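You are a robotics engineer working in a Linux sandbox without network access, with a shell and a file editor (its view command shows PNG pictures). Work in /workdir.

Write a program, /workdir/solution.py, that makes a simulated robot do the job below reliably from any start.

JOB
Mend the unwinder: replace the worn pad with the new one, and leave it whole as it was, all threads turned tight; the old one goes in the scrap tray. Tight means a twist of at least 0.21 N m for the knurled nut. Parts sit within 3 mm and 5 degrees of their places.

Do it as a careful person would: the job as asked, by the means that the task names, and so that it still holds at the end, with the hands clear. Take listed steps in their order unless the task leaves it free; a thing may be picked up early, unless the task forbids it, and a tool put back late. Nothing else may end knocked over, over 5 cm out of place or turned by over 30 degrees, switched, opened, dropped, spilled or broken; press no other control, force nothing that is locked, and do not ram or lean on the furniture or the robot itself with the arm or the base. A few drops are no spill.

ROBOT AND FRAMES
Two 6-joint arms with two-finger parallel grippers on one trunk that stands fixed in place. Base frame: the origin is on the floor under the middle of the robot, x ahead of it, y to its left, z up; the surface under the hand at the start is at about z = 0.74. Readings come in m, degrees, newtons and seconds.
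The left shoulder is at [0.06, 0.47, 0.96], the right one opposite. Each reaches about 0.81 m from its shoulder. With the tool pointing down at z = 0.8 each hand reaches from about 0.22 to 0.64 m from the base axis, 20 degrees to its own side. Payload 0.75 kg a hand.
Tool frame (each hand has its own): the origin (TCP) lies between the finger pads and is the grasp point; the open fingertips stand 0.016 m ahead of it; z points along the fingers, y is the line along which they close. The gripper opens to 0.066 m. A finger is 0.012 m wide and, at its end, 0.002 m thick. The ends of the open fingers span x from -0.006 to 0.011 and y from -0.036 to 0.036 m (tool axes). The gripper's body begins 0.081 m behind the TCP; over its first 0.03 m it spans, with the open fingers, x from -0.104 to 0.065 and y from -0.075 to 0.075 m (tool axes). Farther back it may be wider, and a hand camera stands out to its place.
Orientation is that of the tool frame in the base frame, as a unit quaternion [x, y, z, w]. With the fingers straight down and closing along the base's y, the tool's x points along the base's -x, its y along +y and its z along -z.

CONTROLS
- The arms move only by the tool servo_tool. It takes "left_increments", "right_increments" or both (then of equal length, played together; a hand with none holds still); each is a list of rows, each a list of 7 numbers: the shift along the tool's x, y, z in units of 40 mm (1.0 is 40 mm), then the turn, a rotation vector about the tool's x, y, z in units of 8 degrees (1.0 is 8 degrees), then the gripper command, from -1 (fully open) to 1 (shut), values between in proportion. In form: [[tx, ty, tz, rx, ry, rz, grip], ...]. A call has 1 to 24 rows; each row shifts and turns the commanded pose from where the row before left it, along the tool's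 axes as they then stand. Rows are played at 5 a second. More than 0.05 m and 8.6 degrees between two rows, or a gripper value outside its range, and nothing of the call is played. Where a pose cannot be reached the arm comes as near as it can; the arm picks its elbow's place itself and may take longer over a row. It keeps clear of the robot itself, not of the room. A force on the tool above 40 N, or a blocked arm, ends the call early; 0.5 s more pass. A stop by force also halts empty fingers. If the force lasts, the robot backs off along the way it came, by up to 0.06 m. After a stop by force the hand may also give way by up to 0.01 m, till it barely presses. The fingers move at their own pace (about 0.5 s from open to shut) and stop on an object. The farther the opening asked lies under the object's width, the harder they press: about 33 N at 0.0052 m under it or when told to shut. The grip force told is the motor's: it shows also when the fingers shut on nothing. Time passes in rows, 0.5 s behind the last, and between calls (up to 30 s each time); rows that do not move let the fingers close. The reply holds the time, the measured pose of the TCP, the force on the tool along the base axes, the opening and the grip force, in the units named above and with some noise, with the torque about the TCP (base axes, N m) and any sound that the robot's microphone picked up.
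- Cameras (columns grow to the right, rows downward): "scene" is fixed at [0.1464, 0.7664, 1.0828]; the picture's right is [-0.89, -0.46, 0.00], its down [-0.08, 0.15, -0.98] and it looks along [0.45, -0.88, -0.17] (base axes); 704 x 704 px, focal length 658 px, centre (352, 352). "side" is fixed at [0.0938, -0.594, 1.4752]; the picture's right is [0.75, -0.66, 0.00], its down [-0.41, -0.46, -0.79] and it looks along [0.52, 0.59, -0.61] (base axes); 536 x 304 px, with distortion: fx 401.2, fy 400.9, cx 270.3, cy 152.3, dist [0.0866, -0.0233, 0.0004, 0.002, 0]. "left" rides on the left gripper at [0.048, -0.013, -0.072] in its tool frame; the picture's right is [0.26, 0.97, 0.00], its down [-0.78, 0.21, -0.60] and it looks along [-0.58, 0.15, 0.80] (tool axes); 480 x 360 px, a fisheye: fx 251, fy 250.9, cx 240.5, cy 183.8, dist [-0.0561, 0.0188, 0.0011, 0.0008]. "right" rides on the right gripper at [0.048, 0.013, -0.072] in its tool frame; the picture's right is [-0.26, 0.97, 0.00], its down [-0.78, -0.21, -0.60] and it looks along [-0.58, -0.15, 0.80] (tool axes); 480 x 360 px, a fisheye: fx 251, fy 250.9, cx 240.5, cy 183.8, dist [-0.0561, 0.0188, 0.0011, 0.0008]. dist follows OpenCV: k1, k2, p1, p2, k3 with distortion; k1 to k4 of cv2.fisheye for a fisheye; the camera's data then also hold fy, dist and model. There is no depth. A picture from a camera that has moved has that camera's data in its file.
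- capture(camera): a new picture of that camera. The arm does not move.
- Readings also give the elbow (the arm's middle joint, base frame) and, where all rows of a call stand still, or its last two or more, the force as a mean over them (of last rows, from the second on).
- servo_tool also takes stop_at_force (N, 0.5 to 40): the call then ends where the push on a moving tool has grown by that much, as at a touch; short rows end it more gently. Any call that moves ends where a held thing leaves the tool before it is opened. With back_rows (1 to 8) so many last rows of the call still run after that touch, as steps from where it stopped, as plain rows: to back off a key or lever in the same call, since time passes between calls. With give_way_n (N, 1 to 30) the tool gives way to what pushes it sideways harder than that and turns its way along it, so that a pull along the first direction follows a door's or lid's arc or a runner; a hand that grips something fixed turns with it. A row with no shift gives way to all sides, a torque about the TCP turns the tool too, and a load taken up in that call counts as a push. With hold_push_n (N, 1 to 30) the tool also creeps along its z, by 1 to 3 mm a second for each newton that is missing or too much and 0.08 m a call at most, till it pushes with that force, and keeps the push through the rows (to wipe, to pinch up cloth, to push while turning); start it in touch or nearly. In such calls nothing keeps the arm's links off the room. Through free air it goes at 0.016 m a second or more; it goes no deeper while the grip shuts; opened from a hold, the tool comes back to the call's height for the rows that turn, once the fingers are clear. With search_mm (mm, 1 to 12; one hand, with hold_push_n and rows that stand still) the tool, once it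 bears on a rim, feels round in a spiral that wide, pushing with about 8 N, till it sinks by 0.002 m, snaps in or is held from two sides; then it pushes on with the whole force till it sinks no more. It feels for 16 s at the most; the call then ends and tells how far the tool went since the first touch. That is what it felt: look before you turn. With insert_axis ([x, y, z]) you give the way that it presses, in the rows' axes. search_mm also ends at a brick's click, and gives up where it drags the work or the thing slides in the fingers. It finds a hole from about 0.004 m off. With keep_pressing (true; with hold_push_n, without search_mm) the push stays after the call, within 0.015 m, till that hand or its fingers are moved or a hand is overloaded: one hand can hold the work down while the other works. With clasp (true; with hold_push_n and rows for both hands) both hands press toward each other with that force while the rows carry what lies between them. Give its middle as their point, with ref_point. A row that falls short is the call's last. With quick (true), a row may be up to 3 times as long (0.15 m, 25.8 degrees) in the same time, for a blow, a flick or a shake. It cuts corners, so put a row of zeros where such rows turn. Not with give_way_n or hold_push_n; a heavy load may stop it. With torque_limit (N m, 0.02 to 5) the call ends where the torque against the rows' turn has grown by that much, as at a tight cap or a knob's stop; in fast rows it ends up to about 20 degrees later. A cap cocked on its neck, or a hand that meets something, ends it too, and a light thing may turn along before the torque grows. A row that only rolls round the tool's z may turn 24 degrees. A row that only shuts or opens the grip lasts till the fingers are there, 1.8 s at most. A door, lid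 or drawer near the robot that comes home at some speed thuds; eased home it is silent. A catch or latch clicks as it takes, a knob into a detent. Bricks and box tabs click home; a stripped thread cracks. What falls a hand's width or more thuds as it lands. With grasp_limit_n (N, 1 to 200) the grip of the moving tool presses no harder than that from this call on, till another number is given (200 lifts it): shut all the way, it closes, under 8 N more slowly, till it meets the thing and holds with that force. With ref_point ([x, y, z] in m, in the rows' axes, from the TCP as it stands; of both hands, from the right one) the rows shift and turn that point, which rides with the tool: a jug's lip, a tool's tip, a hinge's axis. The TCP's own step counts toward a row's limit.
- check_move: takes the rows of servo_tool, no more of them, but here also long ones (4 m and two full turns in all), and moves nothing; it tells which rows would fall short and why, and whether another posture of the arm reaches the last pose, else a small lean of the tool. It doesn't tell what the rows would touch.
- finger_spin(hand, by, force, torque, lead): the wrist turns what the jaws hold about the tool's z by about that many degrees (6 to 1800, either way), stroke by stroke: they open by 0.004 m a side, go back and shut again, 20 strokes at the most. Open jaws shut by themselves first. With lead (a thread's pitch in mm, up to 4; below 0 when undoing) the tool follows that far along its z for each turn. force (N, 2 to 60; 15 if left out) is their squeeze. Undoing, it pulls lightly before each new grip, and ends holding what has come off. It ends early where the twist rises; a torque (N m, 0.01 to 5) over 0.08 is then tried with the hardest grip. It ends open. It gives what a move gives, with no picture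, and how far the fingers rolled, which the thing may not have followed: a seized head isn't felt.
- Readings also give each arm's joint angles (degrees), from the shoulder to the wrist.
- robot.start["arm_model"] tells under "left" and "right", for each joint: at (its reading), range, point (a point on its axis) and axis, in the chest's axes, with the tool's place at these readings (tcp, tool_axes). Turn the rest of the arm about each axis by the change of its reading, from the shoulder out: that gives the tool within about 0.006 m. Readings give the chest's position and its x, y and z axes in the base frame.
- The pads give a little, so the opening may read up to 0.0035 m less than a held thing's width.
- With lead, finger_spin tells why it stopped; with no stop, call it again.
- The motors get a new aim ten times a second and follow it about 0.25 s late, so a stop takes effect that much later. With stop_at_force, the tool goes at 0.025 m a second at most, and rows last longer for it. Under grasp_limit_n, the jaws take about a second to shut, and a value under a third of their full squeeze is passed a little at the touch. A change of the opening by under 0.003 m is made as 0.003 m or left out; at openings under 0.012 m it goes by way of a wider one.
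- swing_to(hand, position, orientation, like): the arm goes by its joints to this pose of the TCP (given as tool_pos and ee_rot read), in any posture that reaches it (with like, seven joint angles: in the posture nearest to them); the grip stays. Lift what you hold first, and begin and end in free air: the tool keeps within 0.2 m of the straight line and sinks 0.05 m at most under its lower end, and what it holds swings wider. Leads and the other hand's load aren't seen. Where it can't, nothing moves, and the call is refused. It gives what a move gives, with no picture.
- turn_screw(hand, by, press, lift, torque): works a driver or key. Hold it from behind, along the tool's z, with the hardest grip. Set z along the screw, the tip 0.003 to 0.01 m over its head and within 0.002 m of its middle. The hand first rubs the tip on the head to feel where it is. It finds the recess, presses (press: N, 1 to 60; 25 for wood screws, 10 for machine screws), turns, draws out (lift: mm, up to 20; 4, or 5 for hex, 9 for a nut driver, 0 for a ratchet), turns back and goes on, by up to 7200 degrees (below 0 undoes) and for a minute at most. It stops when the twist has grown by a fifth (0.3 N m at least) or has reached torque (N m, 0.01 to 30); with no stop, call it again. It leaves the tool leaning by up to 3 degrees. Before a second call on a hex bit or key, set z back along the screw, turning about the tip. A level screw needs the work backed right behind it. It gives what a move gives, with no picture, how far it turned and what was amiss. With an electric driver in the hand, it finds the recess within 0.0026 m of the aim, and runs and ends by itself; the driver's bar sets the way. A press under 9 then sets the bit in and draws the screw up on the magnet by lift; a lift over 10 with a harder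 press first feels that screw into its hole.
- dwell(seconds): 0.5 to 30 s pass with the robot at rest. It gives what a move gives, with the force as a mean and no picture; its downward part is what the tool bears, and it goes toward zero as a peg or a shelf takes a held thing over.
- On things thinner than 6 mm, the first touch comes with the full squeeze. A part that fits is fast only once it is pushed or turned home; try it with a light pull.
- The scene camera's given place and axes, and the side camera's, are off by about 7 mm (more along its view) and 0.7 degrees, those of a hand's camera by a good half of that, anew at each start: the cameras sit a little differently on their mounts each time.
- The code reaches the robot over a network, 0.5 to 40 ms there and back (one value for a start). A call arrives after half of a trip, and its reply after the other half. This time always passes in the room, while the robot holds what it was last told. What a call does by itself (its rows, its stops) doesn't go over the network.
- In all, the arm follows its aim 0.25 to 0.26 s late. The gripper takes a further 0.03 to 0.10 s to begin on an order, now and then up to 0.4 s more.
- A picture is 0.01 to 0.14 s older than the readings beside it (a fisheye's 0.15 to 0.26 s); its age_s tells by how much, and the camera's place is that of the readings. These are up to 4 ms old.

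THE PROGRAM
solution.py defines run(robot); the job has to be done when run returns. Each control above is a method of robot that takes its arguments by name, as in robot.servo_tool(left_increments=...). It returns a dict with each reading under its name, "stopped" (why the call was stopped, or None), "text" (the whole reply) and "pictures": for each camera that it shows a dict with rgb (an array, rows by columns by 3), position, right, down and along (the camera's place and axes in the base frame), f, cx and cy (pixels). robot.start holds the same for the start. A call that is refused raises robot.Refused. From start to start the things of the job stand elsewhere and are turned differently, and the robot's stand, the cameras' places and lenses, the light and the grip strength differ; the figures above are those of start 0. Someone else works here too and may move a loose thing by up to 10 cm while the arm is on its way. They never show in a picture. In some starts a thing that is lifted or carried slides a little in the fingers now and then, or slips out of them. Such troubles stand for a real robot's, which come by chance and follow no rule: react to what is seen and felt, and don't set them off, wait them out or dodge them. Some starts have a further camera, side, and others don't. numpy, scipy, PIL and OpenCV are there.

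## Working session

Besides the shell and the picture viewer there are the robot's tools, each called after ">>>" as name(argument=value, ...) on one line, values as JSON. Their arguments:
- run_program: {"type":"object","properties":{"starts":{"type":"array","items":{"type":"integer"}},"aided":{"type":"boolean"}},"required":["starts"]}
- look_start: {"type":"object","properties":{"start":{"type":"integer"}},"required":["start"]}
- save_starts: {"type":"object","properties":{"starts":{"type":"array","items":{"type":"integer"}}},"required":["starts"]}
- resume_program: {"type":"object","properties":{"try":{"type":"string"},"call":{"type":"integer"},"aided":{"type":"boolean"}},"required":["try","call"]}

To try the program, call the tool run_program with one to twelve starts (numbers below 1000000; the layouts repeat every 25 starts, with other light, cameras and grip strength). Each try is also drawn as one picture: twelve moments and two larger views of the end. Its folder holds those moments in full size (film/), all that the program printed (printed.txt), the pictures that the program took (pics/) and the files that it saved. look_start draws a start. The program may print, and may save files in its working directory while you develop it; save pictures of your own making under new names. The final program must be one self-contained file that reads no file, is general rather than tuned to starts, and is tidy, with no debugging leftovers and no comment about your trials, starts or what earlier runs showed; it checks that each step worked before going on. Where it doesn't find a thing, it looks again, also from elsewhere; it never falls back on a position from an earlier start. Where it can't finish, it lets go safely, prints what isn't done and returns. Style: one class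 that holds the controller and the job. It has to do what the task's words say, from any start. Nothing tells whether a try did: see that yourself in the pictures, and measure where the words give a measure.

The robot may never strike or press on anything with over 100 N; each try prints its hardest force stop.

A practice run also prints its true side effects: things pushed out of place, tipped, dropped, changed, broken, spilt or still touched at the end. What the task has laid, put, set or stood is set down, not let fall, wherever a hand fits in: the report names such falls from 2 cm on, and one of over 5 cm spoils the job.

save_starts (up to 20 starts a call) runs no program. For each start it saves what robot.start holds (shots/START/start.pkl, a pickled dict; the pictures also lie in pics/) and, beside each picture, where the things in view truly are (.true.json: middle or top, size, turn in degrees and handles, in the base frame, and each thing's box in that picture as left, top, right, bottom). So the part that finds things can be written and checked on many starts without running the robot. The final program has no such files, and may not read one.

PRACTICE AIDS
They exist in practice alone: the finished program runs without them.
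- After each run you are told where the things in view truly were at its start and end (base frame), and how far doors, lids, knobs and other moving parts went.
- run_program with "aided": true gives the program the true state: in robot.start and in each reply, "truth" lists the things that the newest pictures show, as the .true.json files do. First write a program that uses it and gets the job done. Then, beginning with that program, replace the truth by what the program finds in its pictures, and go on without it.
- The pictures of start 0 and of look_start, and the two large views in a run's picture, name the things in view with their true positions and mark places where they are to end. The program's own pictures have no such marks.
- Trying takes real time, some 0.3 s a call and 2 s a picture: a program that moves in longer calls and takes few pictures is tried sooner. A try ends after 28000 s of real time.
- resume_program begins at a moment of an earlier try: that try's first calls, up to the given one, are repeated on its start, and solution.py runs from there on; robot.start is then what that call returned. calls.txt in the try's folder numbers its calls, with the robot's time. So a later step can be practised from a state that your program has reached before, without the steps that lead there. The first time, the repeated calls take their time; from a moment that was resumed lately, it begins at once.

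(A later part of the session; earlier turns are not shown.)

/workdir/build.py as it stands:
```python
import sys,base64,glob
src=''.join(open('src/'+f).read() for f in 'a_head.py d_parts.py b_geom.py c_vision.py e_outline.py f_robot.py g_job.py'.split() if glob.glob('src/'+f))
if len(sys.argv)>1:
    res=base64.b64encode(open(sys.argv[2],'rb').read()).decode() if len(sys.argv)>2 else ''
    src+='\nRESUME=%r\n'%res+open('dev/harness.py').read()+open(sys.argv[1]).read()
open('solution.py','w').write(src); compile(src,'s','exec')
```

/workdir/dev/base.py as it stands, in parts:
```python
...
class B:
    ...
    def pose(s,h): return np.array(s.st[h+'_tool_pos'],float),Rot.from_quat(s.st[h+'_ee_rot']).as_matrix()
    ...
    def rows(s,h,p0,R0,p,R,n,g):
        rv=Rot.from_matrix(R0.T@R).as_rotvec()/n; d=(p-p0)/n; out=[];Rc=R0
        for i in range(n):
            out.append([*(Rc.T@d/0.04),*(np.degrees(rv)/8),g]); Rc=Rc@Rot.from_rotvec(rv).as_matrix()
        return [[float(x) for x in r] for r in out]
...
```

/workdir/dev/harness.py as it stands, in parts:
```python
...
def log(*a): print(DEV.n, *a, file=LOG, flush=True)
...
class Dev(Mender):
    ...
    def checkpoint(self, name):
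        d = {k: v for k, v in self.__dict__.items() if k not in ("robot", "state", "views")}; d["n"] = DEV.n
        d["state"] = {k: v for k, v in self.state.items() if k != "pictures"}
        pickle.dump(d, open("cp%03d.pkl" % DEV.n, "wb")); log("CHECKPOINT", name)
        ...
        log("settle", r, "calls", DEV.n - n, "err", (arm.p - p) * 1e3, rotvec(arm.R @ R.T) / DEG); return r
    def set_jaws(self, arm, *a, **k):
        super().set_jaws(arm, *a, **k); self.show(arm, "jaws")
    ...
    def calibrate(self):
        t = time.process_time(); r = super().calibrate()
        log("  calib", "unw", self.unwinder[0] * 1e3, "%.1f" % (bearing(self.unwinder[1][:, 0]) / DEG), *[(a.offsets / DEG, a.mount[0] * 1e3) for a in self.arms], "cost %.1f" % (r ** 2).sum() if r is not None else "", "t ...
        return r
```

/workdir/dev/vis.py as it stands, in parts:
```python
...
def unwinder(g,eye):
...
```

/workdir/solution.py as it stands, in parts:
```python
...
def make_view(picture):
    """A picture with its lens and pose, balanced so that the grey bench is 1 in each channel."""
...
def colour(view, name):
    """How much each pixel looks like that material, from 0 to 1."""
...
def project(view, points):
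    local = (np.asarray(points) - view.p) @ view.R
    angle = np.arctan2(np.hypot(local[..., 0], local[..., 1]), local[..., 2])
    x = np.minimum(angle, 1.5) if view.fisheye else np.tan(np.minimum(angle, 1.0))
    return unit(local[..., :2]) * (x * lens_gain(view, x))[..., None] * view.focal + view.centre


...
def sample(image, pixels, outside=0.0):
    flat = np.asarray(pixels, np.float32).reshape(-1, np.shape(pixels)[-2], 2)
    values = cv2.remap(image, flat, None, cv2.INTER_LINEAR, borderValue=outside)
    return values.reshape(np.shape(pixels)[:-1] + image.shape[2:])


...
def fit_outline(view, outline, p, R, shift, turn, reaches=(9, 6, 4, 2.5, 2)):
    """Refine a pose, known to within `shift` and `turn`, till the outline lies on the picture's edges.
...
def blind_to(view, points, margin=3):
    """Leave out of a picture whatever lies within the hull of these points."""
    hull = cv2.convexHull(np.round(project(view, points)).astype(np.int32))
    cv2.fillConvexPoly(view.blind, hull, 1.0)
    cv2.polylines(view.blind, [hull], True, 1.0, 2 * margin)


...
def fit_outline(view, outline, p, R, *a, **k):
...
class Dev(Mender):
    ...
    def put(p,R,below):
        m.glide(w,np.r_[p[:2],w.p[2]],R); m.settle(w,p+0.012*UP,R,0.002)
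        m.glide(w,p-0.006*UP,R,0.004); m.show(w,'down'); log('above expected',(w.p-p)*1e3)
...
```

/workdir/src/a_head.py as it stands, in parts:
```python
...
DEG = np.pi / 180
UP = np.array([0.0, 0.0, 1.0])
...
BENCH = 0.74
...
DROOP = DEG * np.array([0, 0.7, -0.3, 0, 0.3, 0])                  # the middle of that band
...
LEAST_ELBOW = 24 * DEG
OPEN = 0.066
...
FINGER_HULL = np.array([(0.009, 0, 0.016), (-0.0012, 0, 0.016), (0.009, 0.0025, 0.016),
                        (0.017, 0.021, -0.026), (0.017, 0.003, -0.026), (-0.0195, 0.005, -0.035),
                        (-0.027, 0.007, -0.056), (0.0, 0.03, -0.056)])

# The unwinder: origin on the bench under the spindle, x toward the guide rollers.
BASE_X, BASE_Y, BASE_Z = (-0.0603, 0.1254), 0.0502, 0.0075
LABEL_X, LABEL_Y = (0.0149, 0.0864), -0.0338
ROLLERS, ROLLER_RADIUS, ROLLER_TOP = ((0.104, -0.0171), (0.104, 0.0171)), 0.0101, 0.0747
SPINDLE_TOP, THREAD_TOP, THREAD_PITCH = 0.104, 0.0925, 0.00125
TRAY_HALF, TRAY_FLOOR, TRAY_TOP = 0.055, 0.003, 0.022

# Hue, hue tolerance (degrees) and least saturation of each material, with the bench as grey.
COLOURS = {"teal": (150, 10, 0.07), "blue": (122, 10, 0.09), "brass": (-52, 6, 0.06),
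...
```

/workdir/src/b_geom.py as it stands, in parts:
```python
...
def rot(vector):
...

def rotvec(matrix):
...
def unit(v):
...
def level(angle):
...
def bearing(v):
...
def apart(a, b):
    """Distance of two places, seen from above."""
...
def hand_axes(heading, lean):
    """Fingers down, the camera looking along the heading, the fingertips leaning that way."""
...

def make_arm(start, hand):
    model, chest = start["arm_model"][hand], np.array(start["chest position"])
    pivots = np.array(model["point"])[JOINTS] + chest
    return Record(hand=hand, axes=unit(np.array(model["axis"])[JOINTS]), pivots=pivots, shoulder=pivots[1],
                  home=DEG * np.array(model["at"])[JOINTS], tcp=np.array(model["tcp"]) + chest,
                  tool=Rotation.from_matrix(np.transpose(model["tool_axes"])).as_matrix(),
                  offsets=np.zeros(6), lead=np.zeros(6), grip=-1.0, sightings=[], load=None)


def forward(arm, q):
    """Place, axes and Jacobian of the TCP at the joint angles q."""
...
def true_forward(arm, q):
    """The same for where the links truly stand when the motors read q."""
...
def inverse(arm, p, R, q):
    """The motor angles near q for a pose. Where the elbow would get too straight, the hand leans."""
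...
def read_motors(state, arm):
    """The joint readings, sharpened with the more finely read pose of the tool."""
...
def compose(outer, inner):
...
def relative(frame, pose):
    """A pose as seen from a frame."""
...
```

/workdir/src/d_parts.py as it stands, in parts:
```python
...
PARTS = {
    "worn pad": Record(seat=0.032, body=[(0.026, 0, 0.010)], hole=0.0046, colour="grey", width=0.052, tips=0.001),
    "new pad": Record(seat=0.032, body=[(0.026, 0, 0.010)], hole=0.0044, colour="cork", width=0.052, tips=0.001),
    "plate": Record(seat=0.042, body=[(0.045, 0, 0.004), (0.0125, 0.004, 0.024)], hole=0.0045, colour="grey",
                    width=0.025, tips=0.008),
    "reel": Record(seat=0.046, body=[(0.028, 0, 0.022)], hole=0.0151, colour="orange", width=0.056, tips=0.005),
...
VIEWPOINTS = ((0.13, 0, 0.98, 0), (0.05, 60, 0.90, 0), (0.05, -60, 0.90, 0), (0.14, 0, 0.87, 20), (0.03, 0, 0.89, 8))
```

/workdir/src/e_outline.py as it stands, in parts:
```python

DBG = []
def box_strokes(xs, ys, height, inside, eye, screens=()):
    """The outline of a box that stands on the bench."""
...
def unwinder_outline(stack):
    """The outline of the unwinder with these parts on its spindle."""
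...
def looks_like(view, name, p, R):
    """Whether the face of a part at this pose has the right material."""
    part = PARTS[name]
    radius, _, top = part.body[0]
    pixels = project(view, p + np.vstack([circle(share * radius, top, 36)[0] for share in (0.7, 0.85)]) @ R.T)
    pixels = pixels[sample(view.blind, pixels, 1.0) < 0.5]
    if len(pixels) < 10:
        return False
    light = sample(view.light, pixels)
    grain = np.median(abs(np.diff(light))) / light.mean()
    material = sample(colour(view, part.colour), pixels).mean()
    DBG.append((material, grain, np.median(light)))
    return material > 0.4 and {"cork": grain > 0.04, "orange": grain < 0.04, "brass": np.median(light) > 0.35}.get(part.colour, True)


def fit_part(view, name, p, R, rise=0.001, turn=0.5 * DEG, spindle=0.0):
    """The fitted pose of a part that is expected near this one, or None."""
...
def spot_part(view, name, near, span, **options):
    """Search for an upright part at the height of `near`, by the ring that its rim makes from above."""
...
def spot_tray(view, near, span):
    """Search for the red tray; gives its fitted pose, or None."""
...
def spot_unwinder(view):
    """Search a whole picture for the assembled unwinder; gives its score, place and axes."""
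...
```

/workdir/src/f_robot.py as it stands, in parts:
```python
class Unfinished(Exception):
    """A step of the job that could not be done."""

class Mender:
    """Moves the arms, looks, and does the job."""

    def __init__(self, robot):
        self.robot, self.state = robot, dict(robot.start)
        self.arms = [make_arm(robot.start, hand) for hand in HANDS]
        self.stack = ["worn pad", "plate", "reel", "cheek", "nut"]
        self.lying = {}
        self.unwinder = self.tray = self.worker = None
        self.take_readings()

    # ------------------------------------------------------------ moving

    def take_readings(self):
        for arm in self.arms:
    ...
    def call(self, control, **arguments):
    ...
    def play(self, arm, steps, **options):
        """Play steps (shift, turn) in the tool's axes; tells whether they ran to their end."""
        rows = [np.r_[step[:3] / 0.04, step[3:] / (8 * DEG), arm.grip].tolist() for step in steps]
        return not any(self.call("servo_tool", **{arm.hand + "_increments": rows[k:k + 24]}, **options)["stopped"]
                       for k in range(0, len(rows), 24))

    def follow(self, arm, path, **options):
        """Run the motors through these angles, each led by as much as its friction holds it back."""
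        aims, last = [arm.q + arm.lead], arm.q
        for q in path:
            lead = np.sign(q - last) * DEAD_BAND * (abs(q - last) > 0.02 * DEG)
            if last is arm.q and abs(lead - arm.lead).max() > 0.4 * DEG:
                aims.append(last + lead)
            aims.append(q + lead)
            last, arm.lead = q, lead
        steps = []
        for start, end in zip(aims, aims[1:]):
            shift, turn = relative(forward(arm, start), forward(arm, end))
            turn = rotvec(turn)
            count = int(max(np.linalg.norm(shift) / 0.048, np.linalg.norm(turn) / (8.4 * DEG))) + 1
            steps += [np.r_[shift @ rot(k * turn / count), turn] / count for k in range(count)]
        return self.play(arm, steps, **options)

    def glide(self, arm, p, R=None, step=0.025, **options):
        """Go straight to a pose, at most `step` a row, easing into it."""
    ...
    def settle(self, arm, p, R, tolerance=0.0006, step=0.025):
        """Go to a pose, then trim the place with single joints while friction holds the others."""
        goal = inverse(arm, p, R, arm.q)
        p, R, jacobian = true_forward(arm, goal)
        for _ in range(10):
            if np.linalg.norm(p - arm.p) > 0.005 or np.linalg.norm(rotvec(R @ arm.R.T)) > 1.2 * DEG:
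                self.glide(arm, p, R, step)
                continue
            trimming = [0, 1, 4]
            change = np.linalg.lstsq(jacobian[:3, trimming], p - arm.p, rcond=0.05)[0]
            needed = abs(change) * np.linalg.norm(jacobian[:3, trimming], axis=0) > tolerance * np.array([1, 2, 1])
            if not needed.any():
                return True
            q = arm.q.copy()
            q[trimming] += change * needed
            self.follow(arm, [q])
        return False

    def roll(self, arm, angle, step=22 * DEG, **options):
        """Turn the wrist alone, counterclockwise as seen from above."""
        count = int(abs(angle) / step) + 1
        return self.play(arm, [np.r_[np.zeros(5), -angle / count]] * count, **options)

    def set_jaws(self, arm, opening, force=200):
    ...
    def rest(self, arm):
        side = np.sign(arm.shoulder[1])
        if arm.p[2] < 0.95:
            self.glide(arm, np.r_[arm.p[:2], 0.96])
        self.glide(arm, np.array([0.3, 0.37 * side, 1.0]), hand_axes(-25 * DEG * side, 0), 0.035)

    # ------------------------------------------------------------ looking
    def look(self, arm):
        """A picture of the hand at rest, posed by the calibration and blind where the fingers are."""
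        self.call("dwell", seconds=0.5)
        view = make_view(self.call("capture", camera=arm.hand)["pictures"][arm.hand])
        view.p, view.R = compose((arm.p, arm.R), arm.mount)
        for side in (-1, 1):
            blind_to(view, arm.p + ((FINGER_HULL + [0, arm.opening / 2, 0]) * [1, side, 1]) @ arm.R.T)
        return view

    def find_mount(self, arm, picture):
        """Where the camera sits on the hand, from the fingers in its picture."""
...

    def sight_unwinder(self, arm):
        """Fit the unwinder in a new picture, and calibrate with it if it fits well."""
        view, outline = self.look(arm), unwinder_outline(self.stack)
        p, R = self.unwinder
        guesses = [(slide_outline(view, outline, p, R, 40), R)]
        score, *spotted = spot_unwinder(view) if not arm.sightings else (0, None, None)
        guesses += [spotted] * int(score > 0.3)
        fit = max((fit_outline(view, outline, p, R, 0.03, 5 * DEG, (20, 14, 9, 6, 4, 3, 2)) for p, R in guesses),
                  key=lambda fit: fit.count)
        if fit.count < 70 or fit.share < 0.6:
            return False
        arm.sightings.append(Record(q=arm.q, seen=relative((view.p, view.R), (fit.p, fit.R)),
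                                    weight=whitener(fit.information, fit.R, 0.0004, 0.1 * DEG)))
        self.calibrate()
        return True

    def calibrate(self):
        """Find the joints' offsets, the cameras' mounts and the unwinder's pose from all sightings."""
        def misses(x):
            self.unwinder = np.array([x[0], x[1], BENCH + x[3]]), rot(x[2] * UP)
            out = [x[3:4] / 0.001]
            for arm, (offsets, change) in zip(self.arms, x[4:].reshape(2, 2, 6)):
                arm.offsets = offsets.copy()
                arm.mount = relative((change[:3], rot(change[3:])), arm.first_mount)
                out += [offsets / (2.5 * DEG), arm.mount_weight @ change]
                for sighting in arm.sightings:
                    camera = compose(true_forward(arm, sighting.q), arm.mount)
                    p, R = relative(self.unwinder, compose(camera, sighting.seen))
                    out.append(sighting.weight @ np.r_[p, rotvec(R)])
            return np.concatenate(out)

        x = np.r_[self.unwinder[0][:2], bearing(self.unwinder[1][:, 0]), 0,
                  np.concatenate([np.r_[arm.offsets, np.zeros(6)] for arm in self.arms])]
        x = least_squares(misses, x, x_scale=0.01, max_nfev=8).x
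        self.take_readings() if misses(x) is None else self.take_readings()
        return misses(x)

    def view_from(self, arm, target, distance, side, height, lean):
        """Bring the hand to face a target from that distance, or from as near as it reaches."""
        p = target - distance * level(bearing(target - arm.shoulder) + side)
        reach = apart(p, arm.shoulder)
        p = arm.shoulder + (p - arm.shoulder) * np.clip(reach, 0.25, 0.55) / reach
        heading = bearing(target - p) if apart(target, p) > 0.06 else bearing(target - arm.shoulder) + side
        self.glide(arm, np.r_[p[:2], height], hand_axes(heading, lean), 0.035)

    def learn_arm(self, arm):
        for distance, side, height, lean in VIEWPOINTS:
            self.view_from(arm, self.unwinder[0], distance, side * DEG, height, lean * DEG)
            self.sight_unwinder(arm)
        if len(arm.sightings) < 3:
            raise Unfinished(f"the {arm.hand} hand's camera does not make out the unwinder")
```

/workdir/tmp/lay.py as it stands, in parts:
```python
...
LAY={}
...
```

```bash
cd /workdir && python3 - <<'E'
import re
def sub(f,a,b):
    s=open(f).read(); assert s.count(a)==1,(f,a,s.count(a)); open(f,'w').write(s.replace(a,b))
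sub('src/a_head.py','''                        (-0.027, 0.007, -0.056), (0.0, 0.03, -0.056)])
''','''                        (-0.027, 0.007, -0.056), (0.0, 0.03, -0.056)])
HAND_BODY = np.array([(x, y, -0.081) for x in np.linspace(-0.104, 0.065, 18) for y in np.linspace(-0.075, 0.075, 16)]
                     + [(x, y, -0.055) for x in np.linspace(0.03, 0.075, 5) for y in np.linspace(-0.035, 0.035, 8)])
PINCH = np.array([0.004, 0, 0.013])          # where the fingertips take a part
NUT_PINCH = np.array([0.0007, 0, 0.013])     # the same on the wrist's axis, for turning
GRIP_FORCE = 15
STROKE = 300 * DEG
TRAVEL_HEIGHT, LOOK_HEIGHT = 0.888, 0.868
ROBOT_FRONT = 0.17
''')
sub('src/e_outline.py','DBG = []\n','')
sub('src/e_outline.py','''    material = sample(colour(view, part.colour), pixels).mean()
    DBG.append((material, grain, np.median(light)))
    return material > 0.4 and {"cork": grain > 0.04, "orange": grain < 0.04, "brass": np.median(light) > 0.35}.get(part.colour, True)
''','''    surface = {"new pad": grain > 0.04, "reel": grain < 0.04, "nut": np.median(light) > 0.35,
               "worn pad": np.median(light) < 0.7}
    return sample(colour(view, part.colour), pixels).mean() > 0.4 and surface.get(name, True)
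''')
sub('src/f_robot.py','''class Mender:''','''class Lost(Exception):
    """A part has left the fingers."""


class Mender:''')
sub('src/f_robot.py','''        self.lying = {}
        self.unwinder = self.tray = self.worker = None
''','''        self.lying, self.spoilt_spots = {}, []
        self.unwinder = self.spindle = self.tray = self.worker = None
        self.bench = np.stack([*np.meshgrid(np.arange(0.15, 0.8, 0.01), np.arange(-0.7, 0.7, 0.01), BENCH)], -1)[:, :, 0]
        self.bare = np.zeros(self.bench.shape[:2], bool)
''')
sub('src/f_robot.py','''        self.take_readings()
        return reply
''','''        self.take_readings()
        if any(arm.load and arm.opening < PARTS[arm.load.name].width - 0.007 for arm in self.arms):
            raise Lost
        return reply
''')
sub('src/f_robot.py','''        return not any(self.call("servo_tool", **{arm.hand + "_increments": rows[k:k + 24]}, **options)["stopped"]
                       for k in range(0, len(rows), 24))
''','''        lead, arm.lead = arm.lead, DROOP
        if any(self.call("servo_tool", **{arm.hand + "_increments": rows[k:k + 24]}, **options)["stopped"]
               for k in range(0, len(rows), 24)):
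            return False
        arm.lead = lead
        return True
''')
sub('src/f_robot.py','relative(forward(arm, start), forward(arm, end))','relative(forward(arm, start - DROOP), forward(arm, end - DROOP))')
sub('src/f_robot.py','''        for _ in range(10):
            if np.linalg.norm(p - arm.p) > 0.005 or np.linalg.norm(rotvec(R @ arm.R.T)) > 1.2 * DEG:
                self.glide(arm, p, R, step)
                continue
''','''        glides = 0
        for _ in range(12):
            if np.linalg.norm(p - arm.p) > 0.005 or np.linalg.norm(rotvec(R @ arm.R.T)) > 1.5 * DEG:
                glides += 1
                if glides > 4 or not self.glide(arm, p, R, step):
                    return False
                continue
''')
sub('src/f_robot.py','''    def roll(self''','''    def press(self, arm, q):
        """Aim for joint angles that something may keep the arm from, and note how far that winds it up."""
        if self.follow(arm, [q]):
            arm.lead = arm.lead + q - arm.q

    def ease_off(self, arm):
        self.follow(arm, [arm.q])

    def feel(self, arm, p, R):
        """Go straight to a place in short steps; tells whether nothing stopped the hand."""
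        start, step = arm.p, np.clip(0.02 * apart(arm.p, arm.shoulder) ** 2, 0.0035, 0.006)
        count = max(2, round(np.linalg.norm(p - start) / step))
        way = (p - start) / count
        for k in range(count):
            before = arm.p
            self.press(arm, inverse(arm, start + (k + 1) * way, R, arm.q))
            if k and (arm.p - before) @ way < 0.35 * way @ way:
                self.ease_off(arm)
                return False
        return True

    def rise(self, arm, height=TRAVEL_HEIGHT):
        if arm.p[2] < height - 0.006:
            self.glide(arm, np.r_[arm.p[:2], height], step=0.01)

    def travel(self, arm, p, R):
        """Go over a place at a height that clears everything on the bench."""
        self.rise(arm)
        self.glide(arm, np.r_[p[:2], TRAVEL_HEIGHT], R)

    def roll(self''')
sub('src/f_robot.py','''        if arm.p[2] < 0.95:
            self.glide(arm, np.r_[arm.p[:2], 0.96])
        self.glide(arm, np.array([0.3, 0.37 * side, 1.0]), hand_axes(-25 * DEG * side, 0), 0.035)
''','''        place = np.array([0.3, 0.37 * side, 1.0])
        if np.linalg.norm(arm.p - place) > 0.03:
            self.rise(arm, 0.92)
            self.glide(arm, place, hand_axes(-25 * DEG * side, 0), 0.035)

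    def other(self, arm):
        return self.arms[arm is self.arms[0]]

    def nearest(self, p):
        return min(self.arms, key=lambda arm: apart(arm.shoulder, p))
''')
sub('src/f_robot.py','''        self.take_readings() if misses(x) is None else self.take_readings()
        return misses(x)
''','''        misses(x)
        self.take_readings()
''')
sub('src/f_robot.py','''            blind_to(view, arm.p + ((FINGER_HULL + [0, arm.opening / 2, 0]) * [1, side, 1]) @ arm.R.T)
        return view
''','''            blind_to(view, arm.p + finger_points(arm.opening, side) @ arm.R.T)
        return view
''')
sub('src/f_robot.py','''        reach = apart(p, arm.shoulder)
''','''        p -= max(0.0, self.behind(p) - 0.03) * level(bearing(self.unwinder[0]))
        reach = apart(p, arm.shoulder)
''')
sub('src/f_robot.py','''        self.glide(arm, np.r_[p[:2], height], hand_axes(heading, lean), 0.035)
''','''        self.rise(arm, LOOK_HEIGHT)
        self.glide(arm, np.r_[p[:2], height], hand_axes(heading, lean), 0.035)
''')
s=open('src/f_robot.py').read(); s=s[:s.index('    def learn_arm')].rstrip()+'\n'; open('src/f_robot.py','w').write(s)
sub('src/b_geom.py','''def make_arm(''','''def finger_points(opening, side):
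    return (FINGER_HULL + [0, opening / 2, 0]) * [1, side, 1]


def clearance(p, R, opening, blocks):
    """How far a hand stays from upright cylinders (x, y, radius, height) and from the robot's stand."""
    fingers = np.vstack([finger_points(opening, side) for side in (-1, 1)])
    points = p + np.vstack([(fingers + fingers[:, None]).reshape(-1, 3) / 2, HAND_BODY]) @ R.T
    beside = np.linalg.norm(points[:, None, :2] - blocks[:, :2], axis=2) - blocks[:, 2]
    return min(np.maximum(beside, points[:, 2:] - BENCH - blocks[:, 3]).min(), points[:, 0].min() - ROBOT_FRONT + 0.03)


def make_arm(''')
E
cat > src/g_job.py <<'E'

    def survey(self):
        """Find the unwinder, calibrate both arms on it, and find the new pad and the tray."""
        pictures = self.robot.start["pictures"]
        views = [make_view(picture) for picture in pictures.values()]
        for arm in self.arms:
            if not self.find_mount(arm, pictures[arm.hand]):
                self.rest(arm)
                self.find_mount(arm, self.call("capture", camera=arm.hand)["pictures"][arm.hand])
        self.find_unwinder(views)
        self.worker = self.nearest(self.unwinder[0])
        for arm in (self.other(self.worker), self.worker):
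            self.rest(self.other(arm))
            for distance, side, height, lean in VIEWPOINTS:
                self.view_from(arm, self.unwinder[0], distance, side * DEG, height, lean * DEG)
                views.insert(0, self.look(arm))
                self.sight_unwinder(arm, views[0])
        if len(self.worker.sightings) < 3:
            raise Unfinished("the hand's camera does not make out the unwinder")
        self.spindle = self.unwinder[0]
        self.lying["new pad"] = self.spindle * [1, 1, 0] + BENCH * UP
        if not any(self.spot(view, "new pad", 0.35) for view in views):
            self.search("new pad")
        self.tray = next(filter(None, (spot_tray(view, self.spindle, 0.5) for view in views)), None)
        for view in views:
            self.note_bare_bench(view)

    def find_unwinder(self, views):
        best = max(map(spot_unwinder, views), key=lambda found: found[0])
        for arm in self.arms:
            for heading in (0, -40, 40):
                if best[0] < 0.3:
                    self.rest(self.other(arm))
                    self.glide(arm, np.array([0.33, 0.3 * arm.shoulder[1], 1.05]), hand_axes(heading * DEG, 0))
                    best = spot_unwinder(self.look(arm))
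        if best[0] < 0.3:
            raise Unfinished("the unwinder was not found")
        self.unwinder = best[1:]

    def note_bare_bench(self, view):
        pixels = project(view, self.bench)
        plain = colour(view, "grey") * (1 - view.blind) * (abs(view.light - 1) < 0.35)
        self.bare |= (sample(plain, pixels) > 0.7) & (unit(view.p - self.bench)[..., 2] > 0.4)

    def spot(self, view, name, span):
        """Look for a part on the bench, within this span of where it was last seen."""
        fit = spot_part(view, name, np.r_[self.lying[name][:2], BENCH], span, rise=0.003)
        if fit:
            self.lying[name] = fit.p
        return bool(fit)

    def tour(self, near):
        """Pictures of the bench round a place, from ever farther off and with either hand."""
        first = self.nearest(near)
        for arm in (first, self.other(first)):
            self.rest(self.other(arm))
            for offset in [0 * UP] + [0.16 * level(angle * DEG) for angle in range(0, 360, 60)]:
                target = near + offset
                if target[0] > 0.2:
                    self.view_from(arm, target, 0.04, 0, 0.93, 0)
                    yield self.look(arm)

    def search(self, name):
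        if not any(self.spot(view, name, 0.35) for view in self.tour(self.lying[name])):
            raise Unfinished(f"the {name} was not found")

    def sight_spindle(self):
        """Measure the spindle's place anew, from just over it."""
        view = self.look(self.worker)
        fit = fit_outline(view, unwinder_outline(self.stack), *self.unwinder, 0.003, 0.3 * DEG)
        if fit.count > 50 and fit.share > 0.7:
            self.spindle = fit.p
        return view

    # ------------------------------------------------------------ finding room

    def behind(self, p):
        """How far a place lies behind the unwinder, where the leaflet stands."""
        return (p - self.unwinder[0]) @ level(bearing(self.unwinder[0]))

    def blocks(self, besides):
        """What stands on the bench besides this part, as upright cylinders: x, y, radius, height."""
        own = [(x, y, 0.014, BASE_Z) for x in np.linspace(-0.05, 0.115, 12) for y in np.linspace(-0.039, 0.039, 6)]
        own += [(x, y, ROLLER_RADIUS, ROLLER_TOP) for x, y in ROLLERS] + [(0, 0, 0.02, 0.032), (0, 0, 0.005, SPINDLE_TOP)]
        p, R = self.unwinder
        blocks = [(*(p + R @ [x, y, 0])[:2], radius, height) for x, y, radius, height in own]
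        feet = {name: self.seat(name) for name in self.stack} | self.lying
        blocks += [(*foot[:2], radius, foot[2] - BENCH + top)
                   for name, foot in feet.items() if name != besides for radius, _, top in PARTS[name].body]
        if self.tray:
            blocks.append((*self.tray.p[:2], 1.4 * TRAY_HALF, TRAY_TOP))
        return np.array(blocks)

    def free_spot(self, arm, name, shared):
        """A bare place on the bench for a part. Those that both hands reach are kept for passing parts on."""
        blocks = np.vstack([self.blocks(name)] + [(*spot[:2], 0.03, 0.02) for spot in self.spoilt_spots])
        reach, other = (np.linalg.norm((self.bench - a.shoulder)[..., :2], axis=2) for a in (arm, self.other(arm)))
        room = np.linalg.norm(self.bench[..., None, :2] - blocks[:, :2], axis=3) - blocks[:, 2] - blocks[:, 3] / 2
        bare = 0.01 * cv2.distanceTransform(self.bare.astype(np.uint8), cv2.DIST_L2, 3)
        radius = PARTS[name].body[0][0]
        faults = [20 * (radius + 0.02 - room.min(2)), radius + 0.04 - room.min(2), 3 * (radius + 0.03 - bare),
                  10 * (reach - 0.55), 2 * (0.39 - reach), 10 * (0.27 - self.bench[..., 0]), 10 * self.behind(self.bench),
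                  10 * (other - 0.57) if shared else 0.3 * (0.64 - other)]
        cost = np.maximum(faults, 0).sum(0) + 0.02 * np.linalg.norm(self.bench - self.spindle, axis=2)
        return self.bench.reshape(-1, 3)[cost.argmin()]

    def plan_grasp(self, arm, name, foot):
        """The heading and lean that let a hand take a part from the bench most easily."""
        blocks, straight, options = self.blocks(name), bearing(foot - arm.shoulder), []
        for offset in range(-90, 91, 15):
            for lean in (12, 4, 22):
                grasp = straight + offset * DEG, lean * DEG
                p, R = grasp_pose(name, foot, *grasp)
                gap = min(clearance(p + height * UP, R, jaw_width(name), blocks) for height in (0, 0.015))
                options.append((abs(offset) + 2 * abs(lean - 12) + 2e4 * max(0, 0.004 - gap)
                                + 4e3 * max(0, 0.014 - gap), grasp))
        for _, grasp in sorted(options):
            p, R = grasp_pose(name, foot, *grasp)
            q = inverse(arm, p, R, inverse(arm, p + 0.1 * UP, hand_axes(straight, 0), arm.q))
            if q[2] > LEAST_ELBOW + 5 * DEG and q[4] > 13 * DEG and abs(q[3]) < 45 * DEG:
                return grasp
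        return None

    # ------------------------------------------------------------ taking and leaving parts

    def seat(self, name):
        """Where the foot of a part comes to rest on the spindle; the nut rests on the thread."""
        return self.spindle + (THREAD_TOP if name == "nut" else PARTS[name].seat) * UP

    def close_on(self, arm, name, foot, heading, lean):
        """Lower the open hand round a part and grip it; tells whether the fingers hold it."""
        p, R = grasp_pose(name, foot, heading, lean)
        over = p + (PARTS[name].body[-1][2] - PARTS[name].tips + 0.005) * UP
        self.settle(arm, over, R, 0.001, 0.01)
        if self.feel(arm, p + 0.001 * UP, R) or arm.p[2] < p[2] + 0.003:
            self.settle(arm, p, R, 0.0008)
            self.set_jaws(arm, 0, GRIP_FORCE)
            if -0.005 < arm.opening - PARTS[name].width < 0.002:
                arm.load = Record(name=name, lean=lean, pose=relative((arm.p, arm.R), (foot, np.eye(3))))
                return True
        self.let_go(arm, name)
        return False

    def let_go(self, arm, name):
        arm.load = None
        self.set_jaws(arm, jaw_width(name))
        self.glide(arm, arm.p + 0.035 * UP, step=0.008)

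    def pull_off(self, name):
        """Take the topmost part off the spindle."""
        arm, grasp = self.worker, (bearing(self.spindle - self.worker.shoulder), 12 * DEG)
        p, R = grasp_pose(name, self.seat(name), *grasp)
        self.set_jaws(arm, jaw_width(name))
        self.travel(arm, p, R)
        self.settle(arm, np.r_[p[:2], max(LOOK_HEIGHT, p[2] + 0.025)], R, 0.002)
        self.sight_spindle()
        if self.close_on(arm, name, self.seat(name), *grasp):
            self.stack.remove(name)
            self.rise(arm)

    def pick_up(self, arm, name):
        """Take a part from the bench, if it still lies where it was last seen."""
        foot = self.lying[name]
        grasp = self.plan_grasp(arm, name, foot)
        if not grasp:
            raise Unfinished(f"the {name} is out of reach")
        p, R = grasp_pose(name, foot, *grasp)
        self.set_jaws(arm, jaw_width(name))
        self.travel(arm, p, R)
        view = self.look(arm)
        if not (self.spot(view, name, 0.02) or self.spot(view, name, 0.15)):
            return self.search(name)
        if apart(self.lying[name], foot) > 0.008:
            return None
        self.glide(arm, grasp_pose(name, self.lying[name], *grasp)[0] + 0.045 * UP, R, 0.015)
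        if self.spot(self.look(arm), name, 0.008) and self.close_on(arm, name, self.lying[name], *grasp):
            del self.lying[name]
            self.rise(arm)

    def check_load(self, arm):
        """Measure how a part sits in the fingers; tells whether it still sits about as it was taken."""
        load, view = arm.load, self.look(arm)
        p, R = compose((arm.p, arm.R), load.pose)
        fit = fit_part(view, load.name, p, R, 0.002, 1.5 * DEG)
        if not fit:
            return False
        load.pose = relative((arm.p, arm.R), (fit.p, fit.R))
        return np.linalg.norm(fit.p - p) < 0.003 and fit.R[:, 2] @ R[:, 2] > np.cos(3 * DEG)

    def holding(self, arm, foot):
        """The hand's pose that holds its part upright with the foot at this place."""
        R = hand_axes(bearing(foot - arm.shoulder), arm.load.lean)
        R = rot(np.cross(R @ arm.load.pose[1][:, 2], UP)) @ R
        return foot - R @ arm.load.pose[0], R

    def set_down(self, arm, p, R):
        """Lower a part till it bears, at about this pose of the hand, and let go of it there."""
        self.glide(arm, p + 0.03 * UP, R, 0.015)
        self.settle(arm, p + 0.016 * UP, R, 0.002, 0.008)
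        self.feel(arm, p - 0.012 * UP, R)
        if arm.p[2] > p[2] + 0.004:
            self.feel(arm, p - 0.012 * UP, R)
        if arm.p[2] > p[2] + 0.004:
            self.rise(arm)
            return False
        self.let_go(arm, arm.load.name)
        return True

    def park(self, arm, shared=False):
        name = arm.load.name
        spot = self.free_spot(arm, name, shared)
        self.travel(arm, *self.holding(arm, spot))
        self.check_load(arm)
        if not self.set_down(arm, *self.holding(arm, spot)):
            self.spoilt_spots.append(spot)
            return False
        self.lying[name] = spot
        if not self.spot(self.look(arm), name, 0.02):
            self.search(name)
        return True

    def slip_on(self, arm):
        """Put the part in the hand on the spindle and take it down to its seat."""
        name = arm.load.name
        entry = self.seat("plate") + PARTS["plate"].body[1][2] * UP if name == "reel" else self.spindle + SPINDLE_TOP * UP
        self.travel(arm, *self.holding(arm, entry))
        self.settle(arm, *self.holding(arm, self.spindle + (SPINDLE_TOP + 0.01) * UP), 0.0015)
        if not self.check_load(arm):
            return self.regrip(arm)
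        for nudge in NUDGES:
            p, R = self.holding(arm, entry + nudge)
            self.settle(arm, p + 0.003 * UP, R, 0.0004, 0.008)
            q = arm.q.copy()
            for _ in range(3):
                q[1] += 0.004 / apart(arm.p, arm.shoulder)
                self.press(arm, q)
                if arm.p[2] < p[2] - 0.003:
                    break
            if arm.p[2] < p[2] - 0.003:
                break
            self.ease_off(arm)
        else:
            return self.regrip(arm)
        p, R = self.holding(arm, self.seat(name) + nudge)
        for _ in range(3):
            self.feel(arm, p - 0.008 * UP, R)
            if arm.p[2] < p[2] + 0.002:
                self.let_go(arm, name)
                self.stack.append(name)
                return self.is_seated(name)
        return self.regrip(arm)

    def regrip(self, arm):
        self.rise(arm)
        self.park(arm)
        return False

    def is_seated(self, name):
        seat = self.seat(name)
        fit = fit_part(self.look(self.worker), name, seat, np.eye(3), 0.004, spindle=self.spindle[2] + SPINDLE_TOP - seat[2])
        return bool(fit) and np.linalg.norm(fit.p - seat) < 0.003

    def find_tray(self, arm):
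        """Look at the tray from near by, and search for it if it is not there."""
        if self.tray:
            self.view_from(arm, self.tray.p, 0.1, 0, 0.9, 12 * DEG)
            near, self.tray = self.tray.p, spot_tray(self.look(arm), self.tray.p, 0.16)
        if not self.tray:
            self.tray = next(filter(None, (spot_tray(view, self.spindle, 0.5) for view in self.tour(self.spindle))), None)
        if not self.tray:
            raise Unfinished("the scrap tray was not found")

    def scrap(self, arm):
        """Lay the part in the hand in the tray. At full stretch the hand leans, and the part meets the floor edge first."""
        name = arm.load.name
        self.find_tray(arm)
        self.check_load(arm)
        foot = self.tray.p + TRAY_FLOOR * UP
        p, R = self.holding(arm, foot)
        for _ in range(4):
            R = true_forward(arm, inverse(arm, p, R, arm.q))[1]
            tilt = np.hypot(*(R @ arm.load.pose[1])[:2, 2])
            p = foot + PARTS[name].body[0][0] * tilt * UP - R @ arm.load.pose[0]
        self.travel(arm, p, R)
        if not self.set_down(arm, p, R):
            return False
        self.lying[name] = foot
        return True

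    def move(self, name, arm, put):
        """Bring a part to where `put` leaves it, by way of the other hand if this one does not reach it."""
        for _ in range(12):
            taker = next((hand for hand in self.arms if hand.load), None)
            try:
                if taker is arm and put(arm):
                    return
                if taker and taker is not arm:
                    self.park(taker, shared=True)
                elif not taker and name in self.stack:
                    self.rest(self.other(self.worker))
                    self.pull_off(name)
                elif not taker:
                    hand = arm if apart(self.lying[name], arm.shoulder) < 0.635 else self.nearest(self.lying[name])
                    self.rest(self.other(hand))
                    self.pick_up(hand, name)
            except Lost:
                self.recover(name)
        raise Unfinished(f"the {name} could not be brought to its place")

    def recover(self, name):
        """Find a part again that has slipped out of the fingers."""
        arm = next(hand for hand in self.arms if hand.load)
        self.lying[name] = np.r_[arm.p[:2], BENCH]
        self.let_go(arm, name)
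        self.rise(arm)
        if apart(arm.p, self.spindle) < 0.03 and self.is_seated(name):
            del self.lying[name]
            self.stack.append(name)
        elif not self.spot(self.look(arm), name, 0.15):
            self.search(name)

    # ------------------------------------------------------------ the nut

    def grip_nut(self, foot, turn, force):
        """Roll the open hand to that turn, measure the nut near this foot and grip it; gives its foot."""
        arm = self.worker
        R = hand_axes(bearing(self.spindle - arm.shoulder) + turn, 0)
        self.set_jaws(arm, 0.044)
        self.roll(arm, turn + arm.q[5] - inverse(arm, arm.p, hand_axes(bearing(self.spindle - arm.shoulder), 0), np.r_[arm.q[:5], 0])[5])
        fit = fit_part(self.look(arm), "nut", foot, np.eye(3), 0.002, spindle=self.spindle[2] + SPINDLE_TOP - foot[2])
        foot = fit.p if fit else foot
        self.settle(arm, foot + PARTS["nut"].tips * UP + 0.003 * UP - R @ NUT_PINCH, R, 0.0008, 0.008)
        self.set_jaws(arm, 0, force)
        return foot
E
python3 - <<'E'
s=open('/workdir/src/f_robot.py').read()
a='''    def sight_unwinder(self, arm):
        """Fit the unwinder in a new picture, and calibrate with it if it fits well."""
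        view, outline = self.look(arm), unwinder_outline(self.stack)
'''
b='''    def sight_unwinder(self, arm, view):
        """Fit the unwinder in the hand's newest picture, and calibrate with it if it fits well."""
        outline = unwinder_outline(self.stack)
'''
assert a in s; open('/workdir/src/f_robot.py','w').write(s.replace(a,b))
s=open('/workdir/src/b_geom.py').read()
s=s.replace('''def clearance(''','''def jaw_width(name):
    return min(OPEN, PARTS[name].width + 0.026)


def grasp_pose(name, foot, heading, lean):
    """The hand's pose for taking an upright part whose foot is at this place."""
    R = hand_axes(heading, lean)
    return foot + (PARTS[name].tips + 0.003 * np.cos(lean) + 0.005 * np.sin(lean)) * UP - R @ PINCH, R


def clearance(''')
open('/workdir/src/b_geom.py','w').write(s)
s=open('/workdir/src/d_parts.py').read()
s+='''
# Where to try a part's hole over the spindle, one place after the other.
NUDGES = [radius * np.array([np.cos(angle), np.sin(angle), 0])
          for radius, count in ((0, 2), (0.0016, 6), (0.003, 8)) for angle in np.arange(count) * 2 * np.pi / count]
'''
open('/workdir/src/d_parts.py','w').write(s)
E
python3 build.py && cat > tmp/t6.py <<'E'
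exec(open('solution.py').read())
import pickle,sys; sys.path.insert(0,'tmp')
np.set_printoptions(precision=2,suppress=True,linewidth=200)
from lay import LAY
st=pickle.load(open('shots/0/start.pkl','rb'))
print(st['arm_model']['left']['range'])
for s in range(25):
    c=np.array(LAY[s]['knurled nut']['centre']); arm=make_arm(st,'left' if s!=1 else 'right'); q0=read_motors(st,arm)
    o=''
    for z in(.8435,.851,.868):
        R=hand_axes(bearing(c-arm.shoulder),0); q=inverse(arm,np.r_[c[:2],z],R,q0); p,RR,_=true_forward(arm,q)
        o+=f' lean {np.degrees(np.arccos(-RR[2,2])):.1f} elbow {q[2]/DEG:.0f} pitch {q[4]/DEG:.0f} |'
    print(s,'%.3f'%apart(c,arm.shoulder),o)
E
python3 tmp/t6.py
```

```text
[[-175.0, 175.0], [-104.0, 70.0], [0.0, 0.0], [2.0, 178.0], [-175.0, 175.0], [-105.0, 126.0], [-175.0, 175.0]]
0 0.593  lean 0.0 elbow 30 pitch 89 | lean 0.0 elbow 28 pitch 90 | lean 0.0 elbow 24 pitch 94 |
1 0.595  lean 0.0 elbow 26 pitch 91 | lean 0.0 elbow 24 pitch 92 | lean 0.8 elbow 24 pitch 93 |
2 0.556  lean 0.0 elbow 56 pitch 76 | lean 0.0 elbow 55 pitch 77 | lean 0.0 elbow 54 pitch 80 |
3 0.584  lean nan elbow 38 pitch 85 | lean 0.0 elbow 37 pitch 86 | lean 0.0 elbow 34 pitch 89 |
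4 0.546  lean 0.0 elbow 61 pitch 74 | lean 0.0 elbow 60 pitch 75 | lean 0.0 elbow 59 pitch 78 |
5 0.512  lean nan elbow 74 pitch 68 | lean 0.0 elbow 74 pitch 69 | lean 0.0 elbow 72 pitch 71 |
6 0.421  lean 0.0 elbow 102 pitch 56 | lean 0.0 elbow 101 pitch 57 | lean 0.0 elbow 100 pitch 60 |
7 0.537  lean 0.0 elbow 64 pitch 72 | lean 0.0 elbow 64 pitch 73 | lean 0.0 elbow 62 pitch 76 |
8 0.559  lean nan elbow 54 pitch 77 | lean 0.0 elbow 53 pitch 78 | lean 0.0 elbow 52 pitch 81 |
9 0.562  lean 0.0 elbow 52 pitch 78 | lean 0.0 elbow 52 pitch 79 | lean 0.0 elbow 50 pitch 82 |
10 0.544  lean 0.0 elbow 61 pitch 74 | lean 0.0 elbow 61 pitch 75 | lean 0.0 elbow 59 pitch 77 |
11 0.564  lean 0.0 elbow 51 pitch 78 | lean 0.0 elbow 51 pitch 80 | lean 0.0 elbow 49 pitch 82 |
12 0.570  lean 0.0 elbow 48 pitch 80 | lean 0.0 elbow 47 pitch 81 | lean 0.0 elbow 45 pitch 84 |
13 0.589  lean 0.0 elbow 34 pitch 87 | lean 0.0 elbow 33 pitch 88 | lean 0.0 elbow 29 pitch 92 |
14 0.541  lean nan elbow 62 pitch 73 | lean nan elbow 62 pitch 74 | lean nan elbow 60 pitch 77 |
15 0.581  lean 0.0 elbow 40 pitch 84 | lean 0.0 elbow 40 pitch 85 | lean 0.0 elbow 37 pitch 88 |
16 0.537  lean 0.0 elbow 64 pitch 72 | lean 0.0 elbow 64 pitch 73 | lean 0.0 elbow 62 pitch 76 |
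17 0.576  lean 0.0 elbow 44 pitch 82 | lean 0.0 elbow 43 pitch 83 | lean 0.0 elbow 41 pitch 86 |
18 0.517  lean 0.0 elbow 72 pitch 69 | lean 0.0 elbow 72 pitch 70 | lean 0.0 elbow 70 pitch 72 |
19 0.578  lean 0.0 elbow 42 pitch 83 | lean 0.0 elbow 42 pitch 84 | lean 0.0 elbow 39 pitch 87 |
20 0.537  lean 0.0 elbow 64 pitch 72 | lean 0.0 elbow 64 pitch 73 | lean 0.0 elbow 62 pitch 76 |
21 0.548  lean 0.0 elbow 60 pitch 75 | lean 0.0 elbow 59 pitch 76 | lean 0.0 elbow 58 pitch 78 |
22 0.333  lean 0.0 elbow 123 pitch 48 | lean 0.0 elbow 122 pitch 49 | lean 0.0 elbow 121 pitch 52 |
23 0.545  lean 0.0 elbow 61 pitch 74 | lean 0.0 elbow 60 pitch 75 | lean 0.0 elbow 59 pitch 78 |
24 0.572  lean 0.0 elbow 46 pitch 81 | lean 0.0 elbow 46 pitch 82 | lean 0.0 elbow 44 pitch 85 |/workdir/tmp/t6.py:12: RuntimeWarning: invalid value encountered in arccos
  o+=f' lean {np.degrees(np.arccos(-RR[2,2])):.1f} elbow {q[2]/DEG:.0f} pitch {q[4]/DEG:.0f} |'
```

```bash
cd /workdir && python3 - <<'E'
def sub(f,a,b):
    s=open(f).read(); assert s.count(a)==1,(f,a,s.count(a)); open(f,'w').write(s.replace(a,b))
sub('src/g_job.py','''        self.roll(arm, turn + arm.q[5] - inverse(arm, arm.p, hand_axes(bearing(self.spindle - arm.shoulder), 0), np.r_[arm.q[:5], 0])[5])
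''','''        self.roll(arm, inverse(arm, arm.p, R, np.r_[arm.q[:5], turn])[5] - arm.q[5])
''')
sub('dev/harness.py','''        t = time.process_time(); r = super().calibrate()''','''        t = time.process_time(); r = None; super().calibrate()''')
sub('dev/harness.py','''    def set_jaws(self''','''    def press(self, arm, q):
        before = arm.p; super().press(arm, q); g = true_forward(arm, q)[0]
        log("  press", "p", arm.p * 1e3, "moved", (arm.p - before) * 1e3, "lag", (arm.p - g) * 1e3, "F", self.state[arm.hand + "_force"])
    def feel(self, arm, p, R):
        r = super().feel(arm, p, R); log("feel", r, "to", p * 1e3, "short", (arm.p - p) * 1e3); return r
    def set_jaws(self''')
s=open('dev/harness.py').read()
s+='''def _traced(name):
    f = getattr(Mender, name)
    def g(self, *a, **k):
        log(">>", name, *[getattr(x, "hand", getattr(x, "__name__", x * 1e3 if isinstance(x, np.ndarray) and x.ndim == 1 else x if isinstance(x, (str, float, bool)) else "")) for x in a], "t=%.0f" % self.state["clock"])
        r = f(self, *a, **k); log("<<", name, r * 1e3 if isinstance(r, np.ndarray) else r)
        if name in ("move", "survey", "unscrew", "screw_on"): self.checkpoint(name + " " + str(a[:1]))
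        return r
    setattr(Dev, name, g)
for _n in "survey search find_tray scrap move recover pull_off pick_up park slip_on check_load close_on is_seated plan_grasp free_spot regrip set_down grip_nut unscrew screw_on tighten".split():
    if hasattr(Mender, _n): _traced(_n)
'''
open('dev/harness.py','w').write(s)
E
cat > dev/e9.py <<'E'
def run(robot):
    m=Dev(robot); w=m.worker
    for a in m.arms: a.load=None
    m.stack=[]; m.spindle=np.array([0.48578,0.1080,0.7393])
    m.lying={n:np.r_[p,BENCH] for n,p in {'nut':(0.2995,0.069),'cheek':(0.3055,0.2015),'reel':(0.405,0.2767),'plate':(0.4865,0.381),'worn pad':(0.291,0.319),'new pad':(0.3914,0.131)}.items()}
    for name in ("new pad","plate","reel","cheek","nut"):
        m.move(name,w,m.slip_on)
E
python3 build.py dev/e9.py runs/010_start8/cp413.pkl
```

```text
(no output)
```

>>> resume_program(try="010_start8", call=413, aided=true)

```text
start 8: the program crashed; ended at 786 s after 231 calls; force stops 1, the hardest at 45 N; side effects: reel tape is still touched; picture: runs/011_start8/film.png
truly, at the start (base frame, m): new pad middle [0.39, 0.127, 0.745], turned 53.0 degrees; reel plate middle [0.483, 0.104, 0.794], turned -82.0 degrees; bonding tape reel middle [0.483, 0.104, 0.797], turned -82.0 degrees; reel cheek middle [0.483, 0.104, 0.816], turned -82.0 degrees; knurled nut middle [0.483, 0.104, 0.832], turned -82.0 degrees; scrap tray top [0.551, -0.24, 0.743], turned -82.0 degrees; scrap tray middle [0.551, -0.24, 0.751], turned -82.0 degrees
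truly, at the end (base frame, m): reel plate middle [0.483, 0.103, 0.794], turned -86.0 degrees; bonding tape reel middle [0.404, 0.274, 0.877], turned -74.0 degrees; reel cheek middle [0.306, 0.196, 0.748], turned -94.0 degrees; knurled nut middle [0.297, 0.065, 0.747], turned -145.0 degrees; worn pad middle [0.291, 0.316, 0.745], turned -77.0 degrees; scrap tray top [0.551, -0.24, 0.743], turned -82.0 degrees; leaflet middle [0.713, 0.162, 0.873], turned -91.0 degrees; scrap tray middle [0.551, -0.24, 0.751], turned -82.0 degrees
Traceback (most recent call last):
  File "solution.py", line 1184, in run
    m.move(name,w,m.slip_on)
    ~~~~~~^^^^^^^^^^^^^^^^^^
  File "solution.py", line 1172, in g
    r = f(self, *a, **k); log("<<", name, r * 1e3 if isinstance(r, np.ndarray) else r)
  File "solution.py", line 1076, in move
    raise Unfinished(f"the {name} could not be brought to its place")
<run_path>.Unfinished: the reel could not be brought to its place
```

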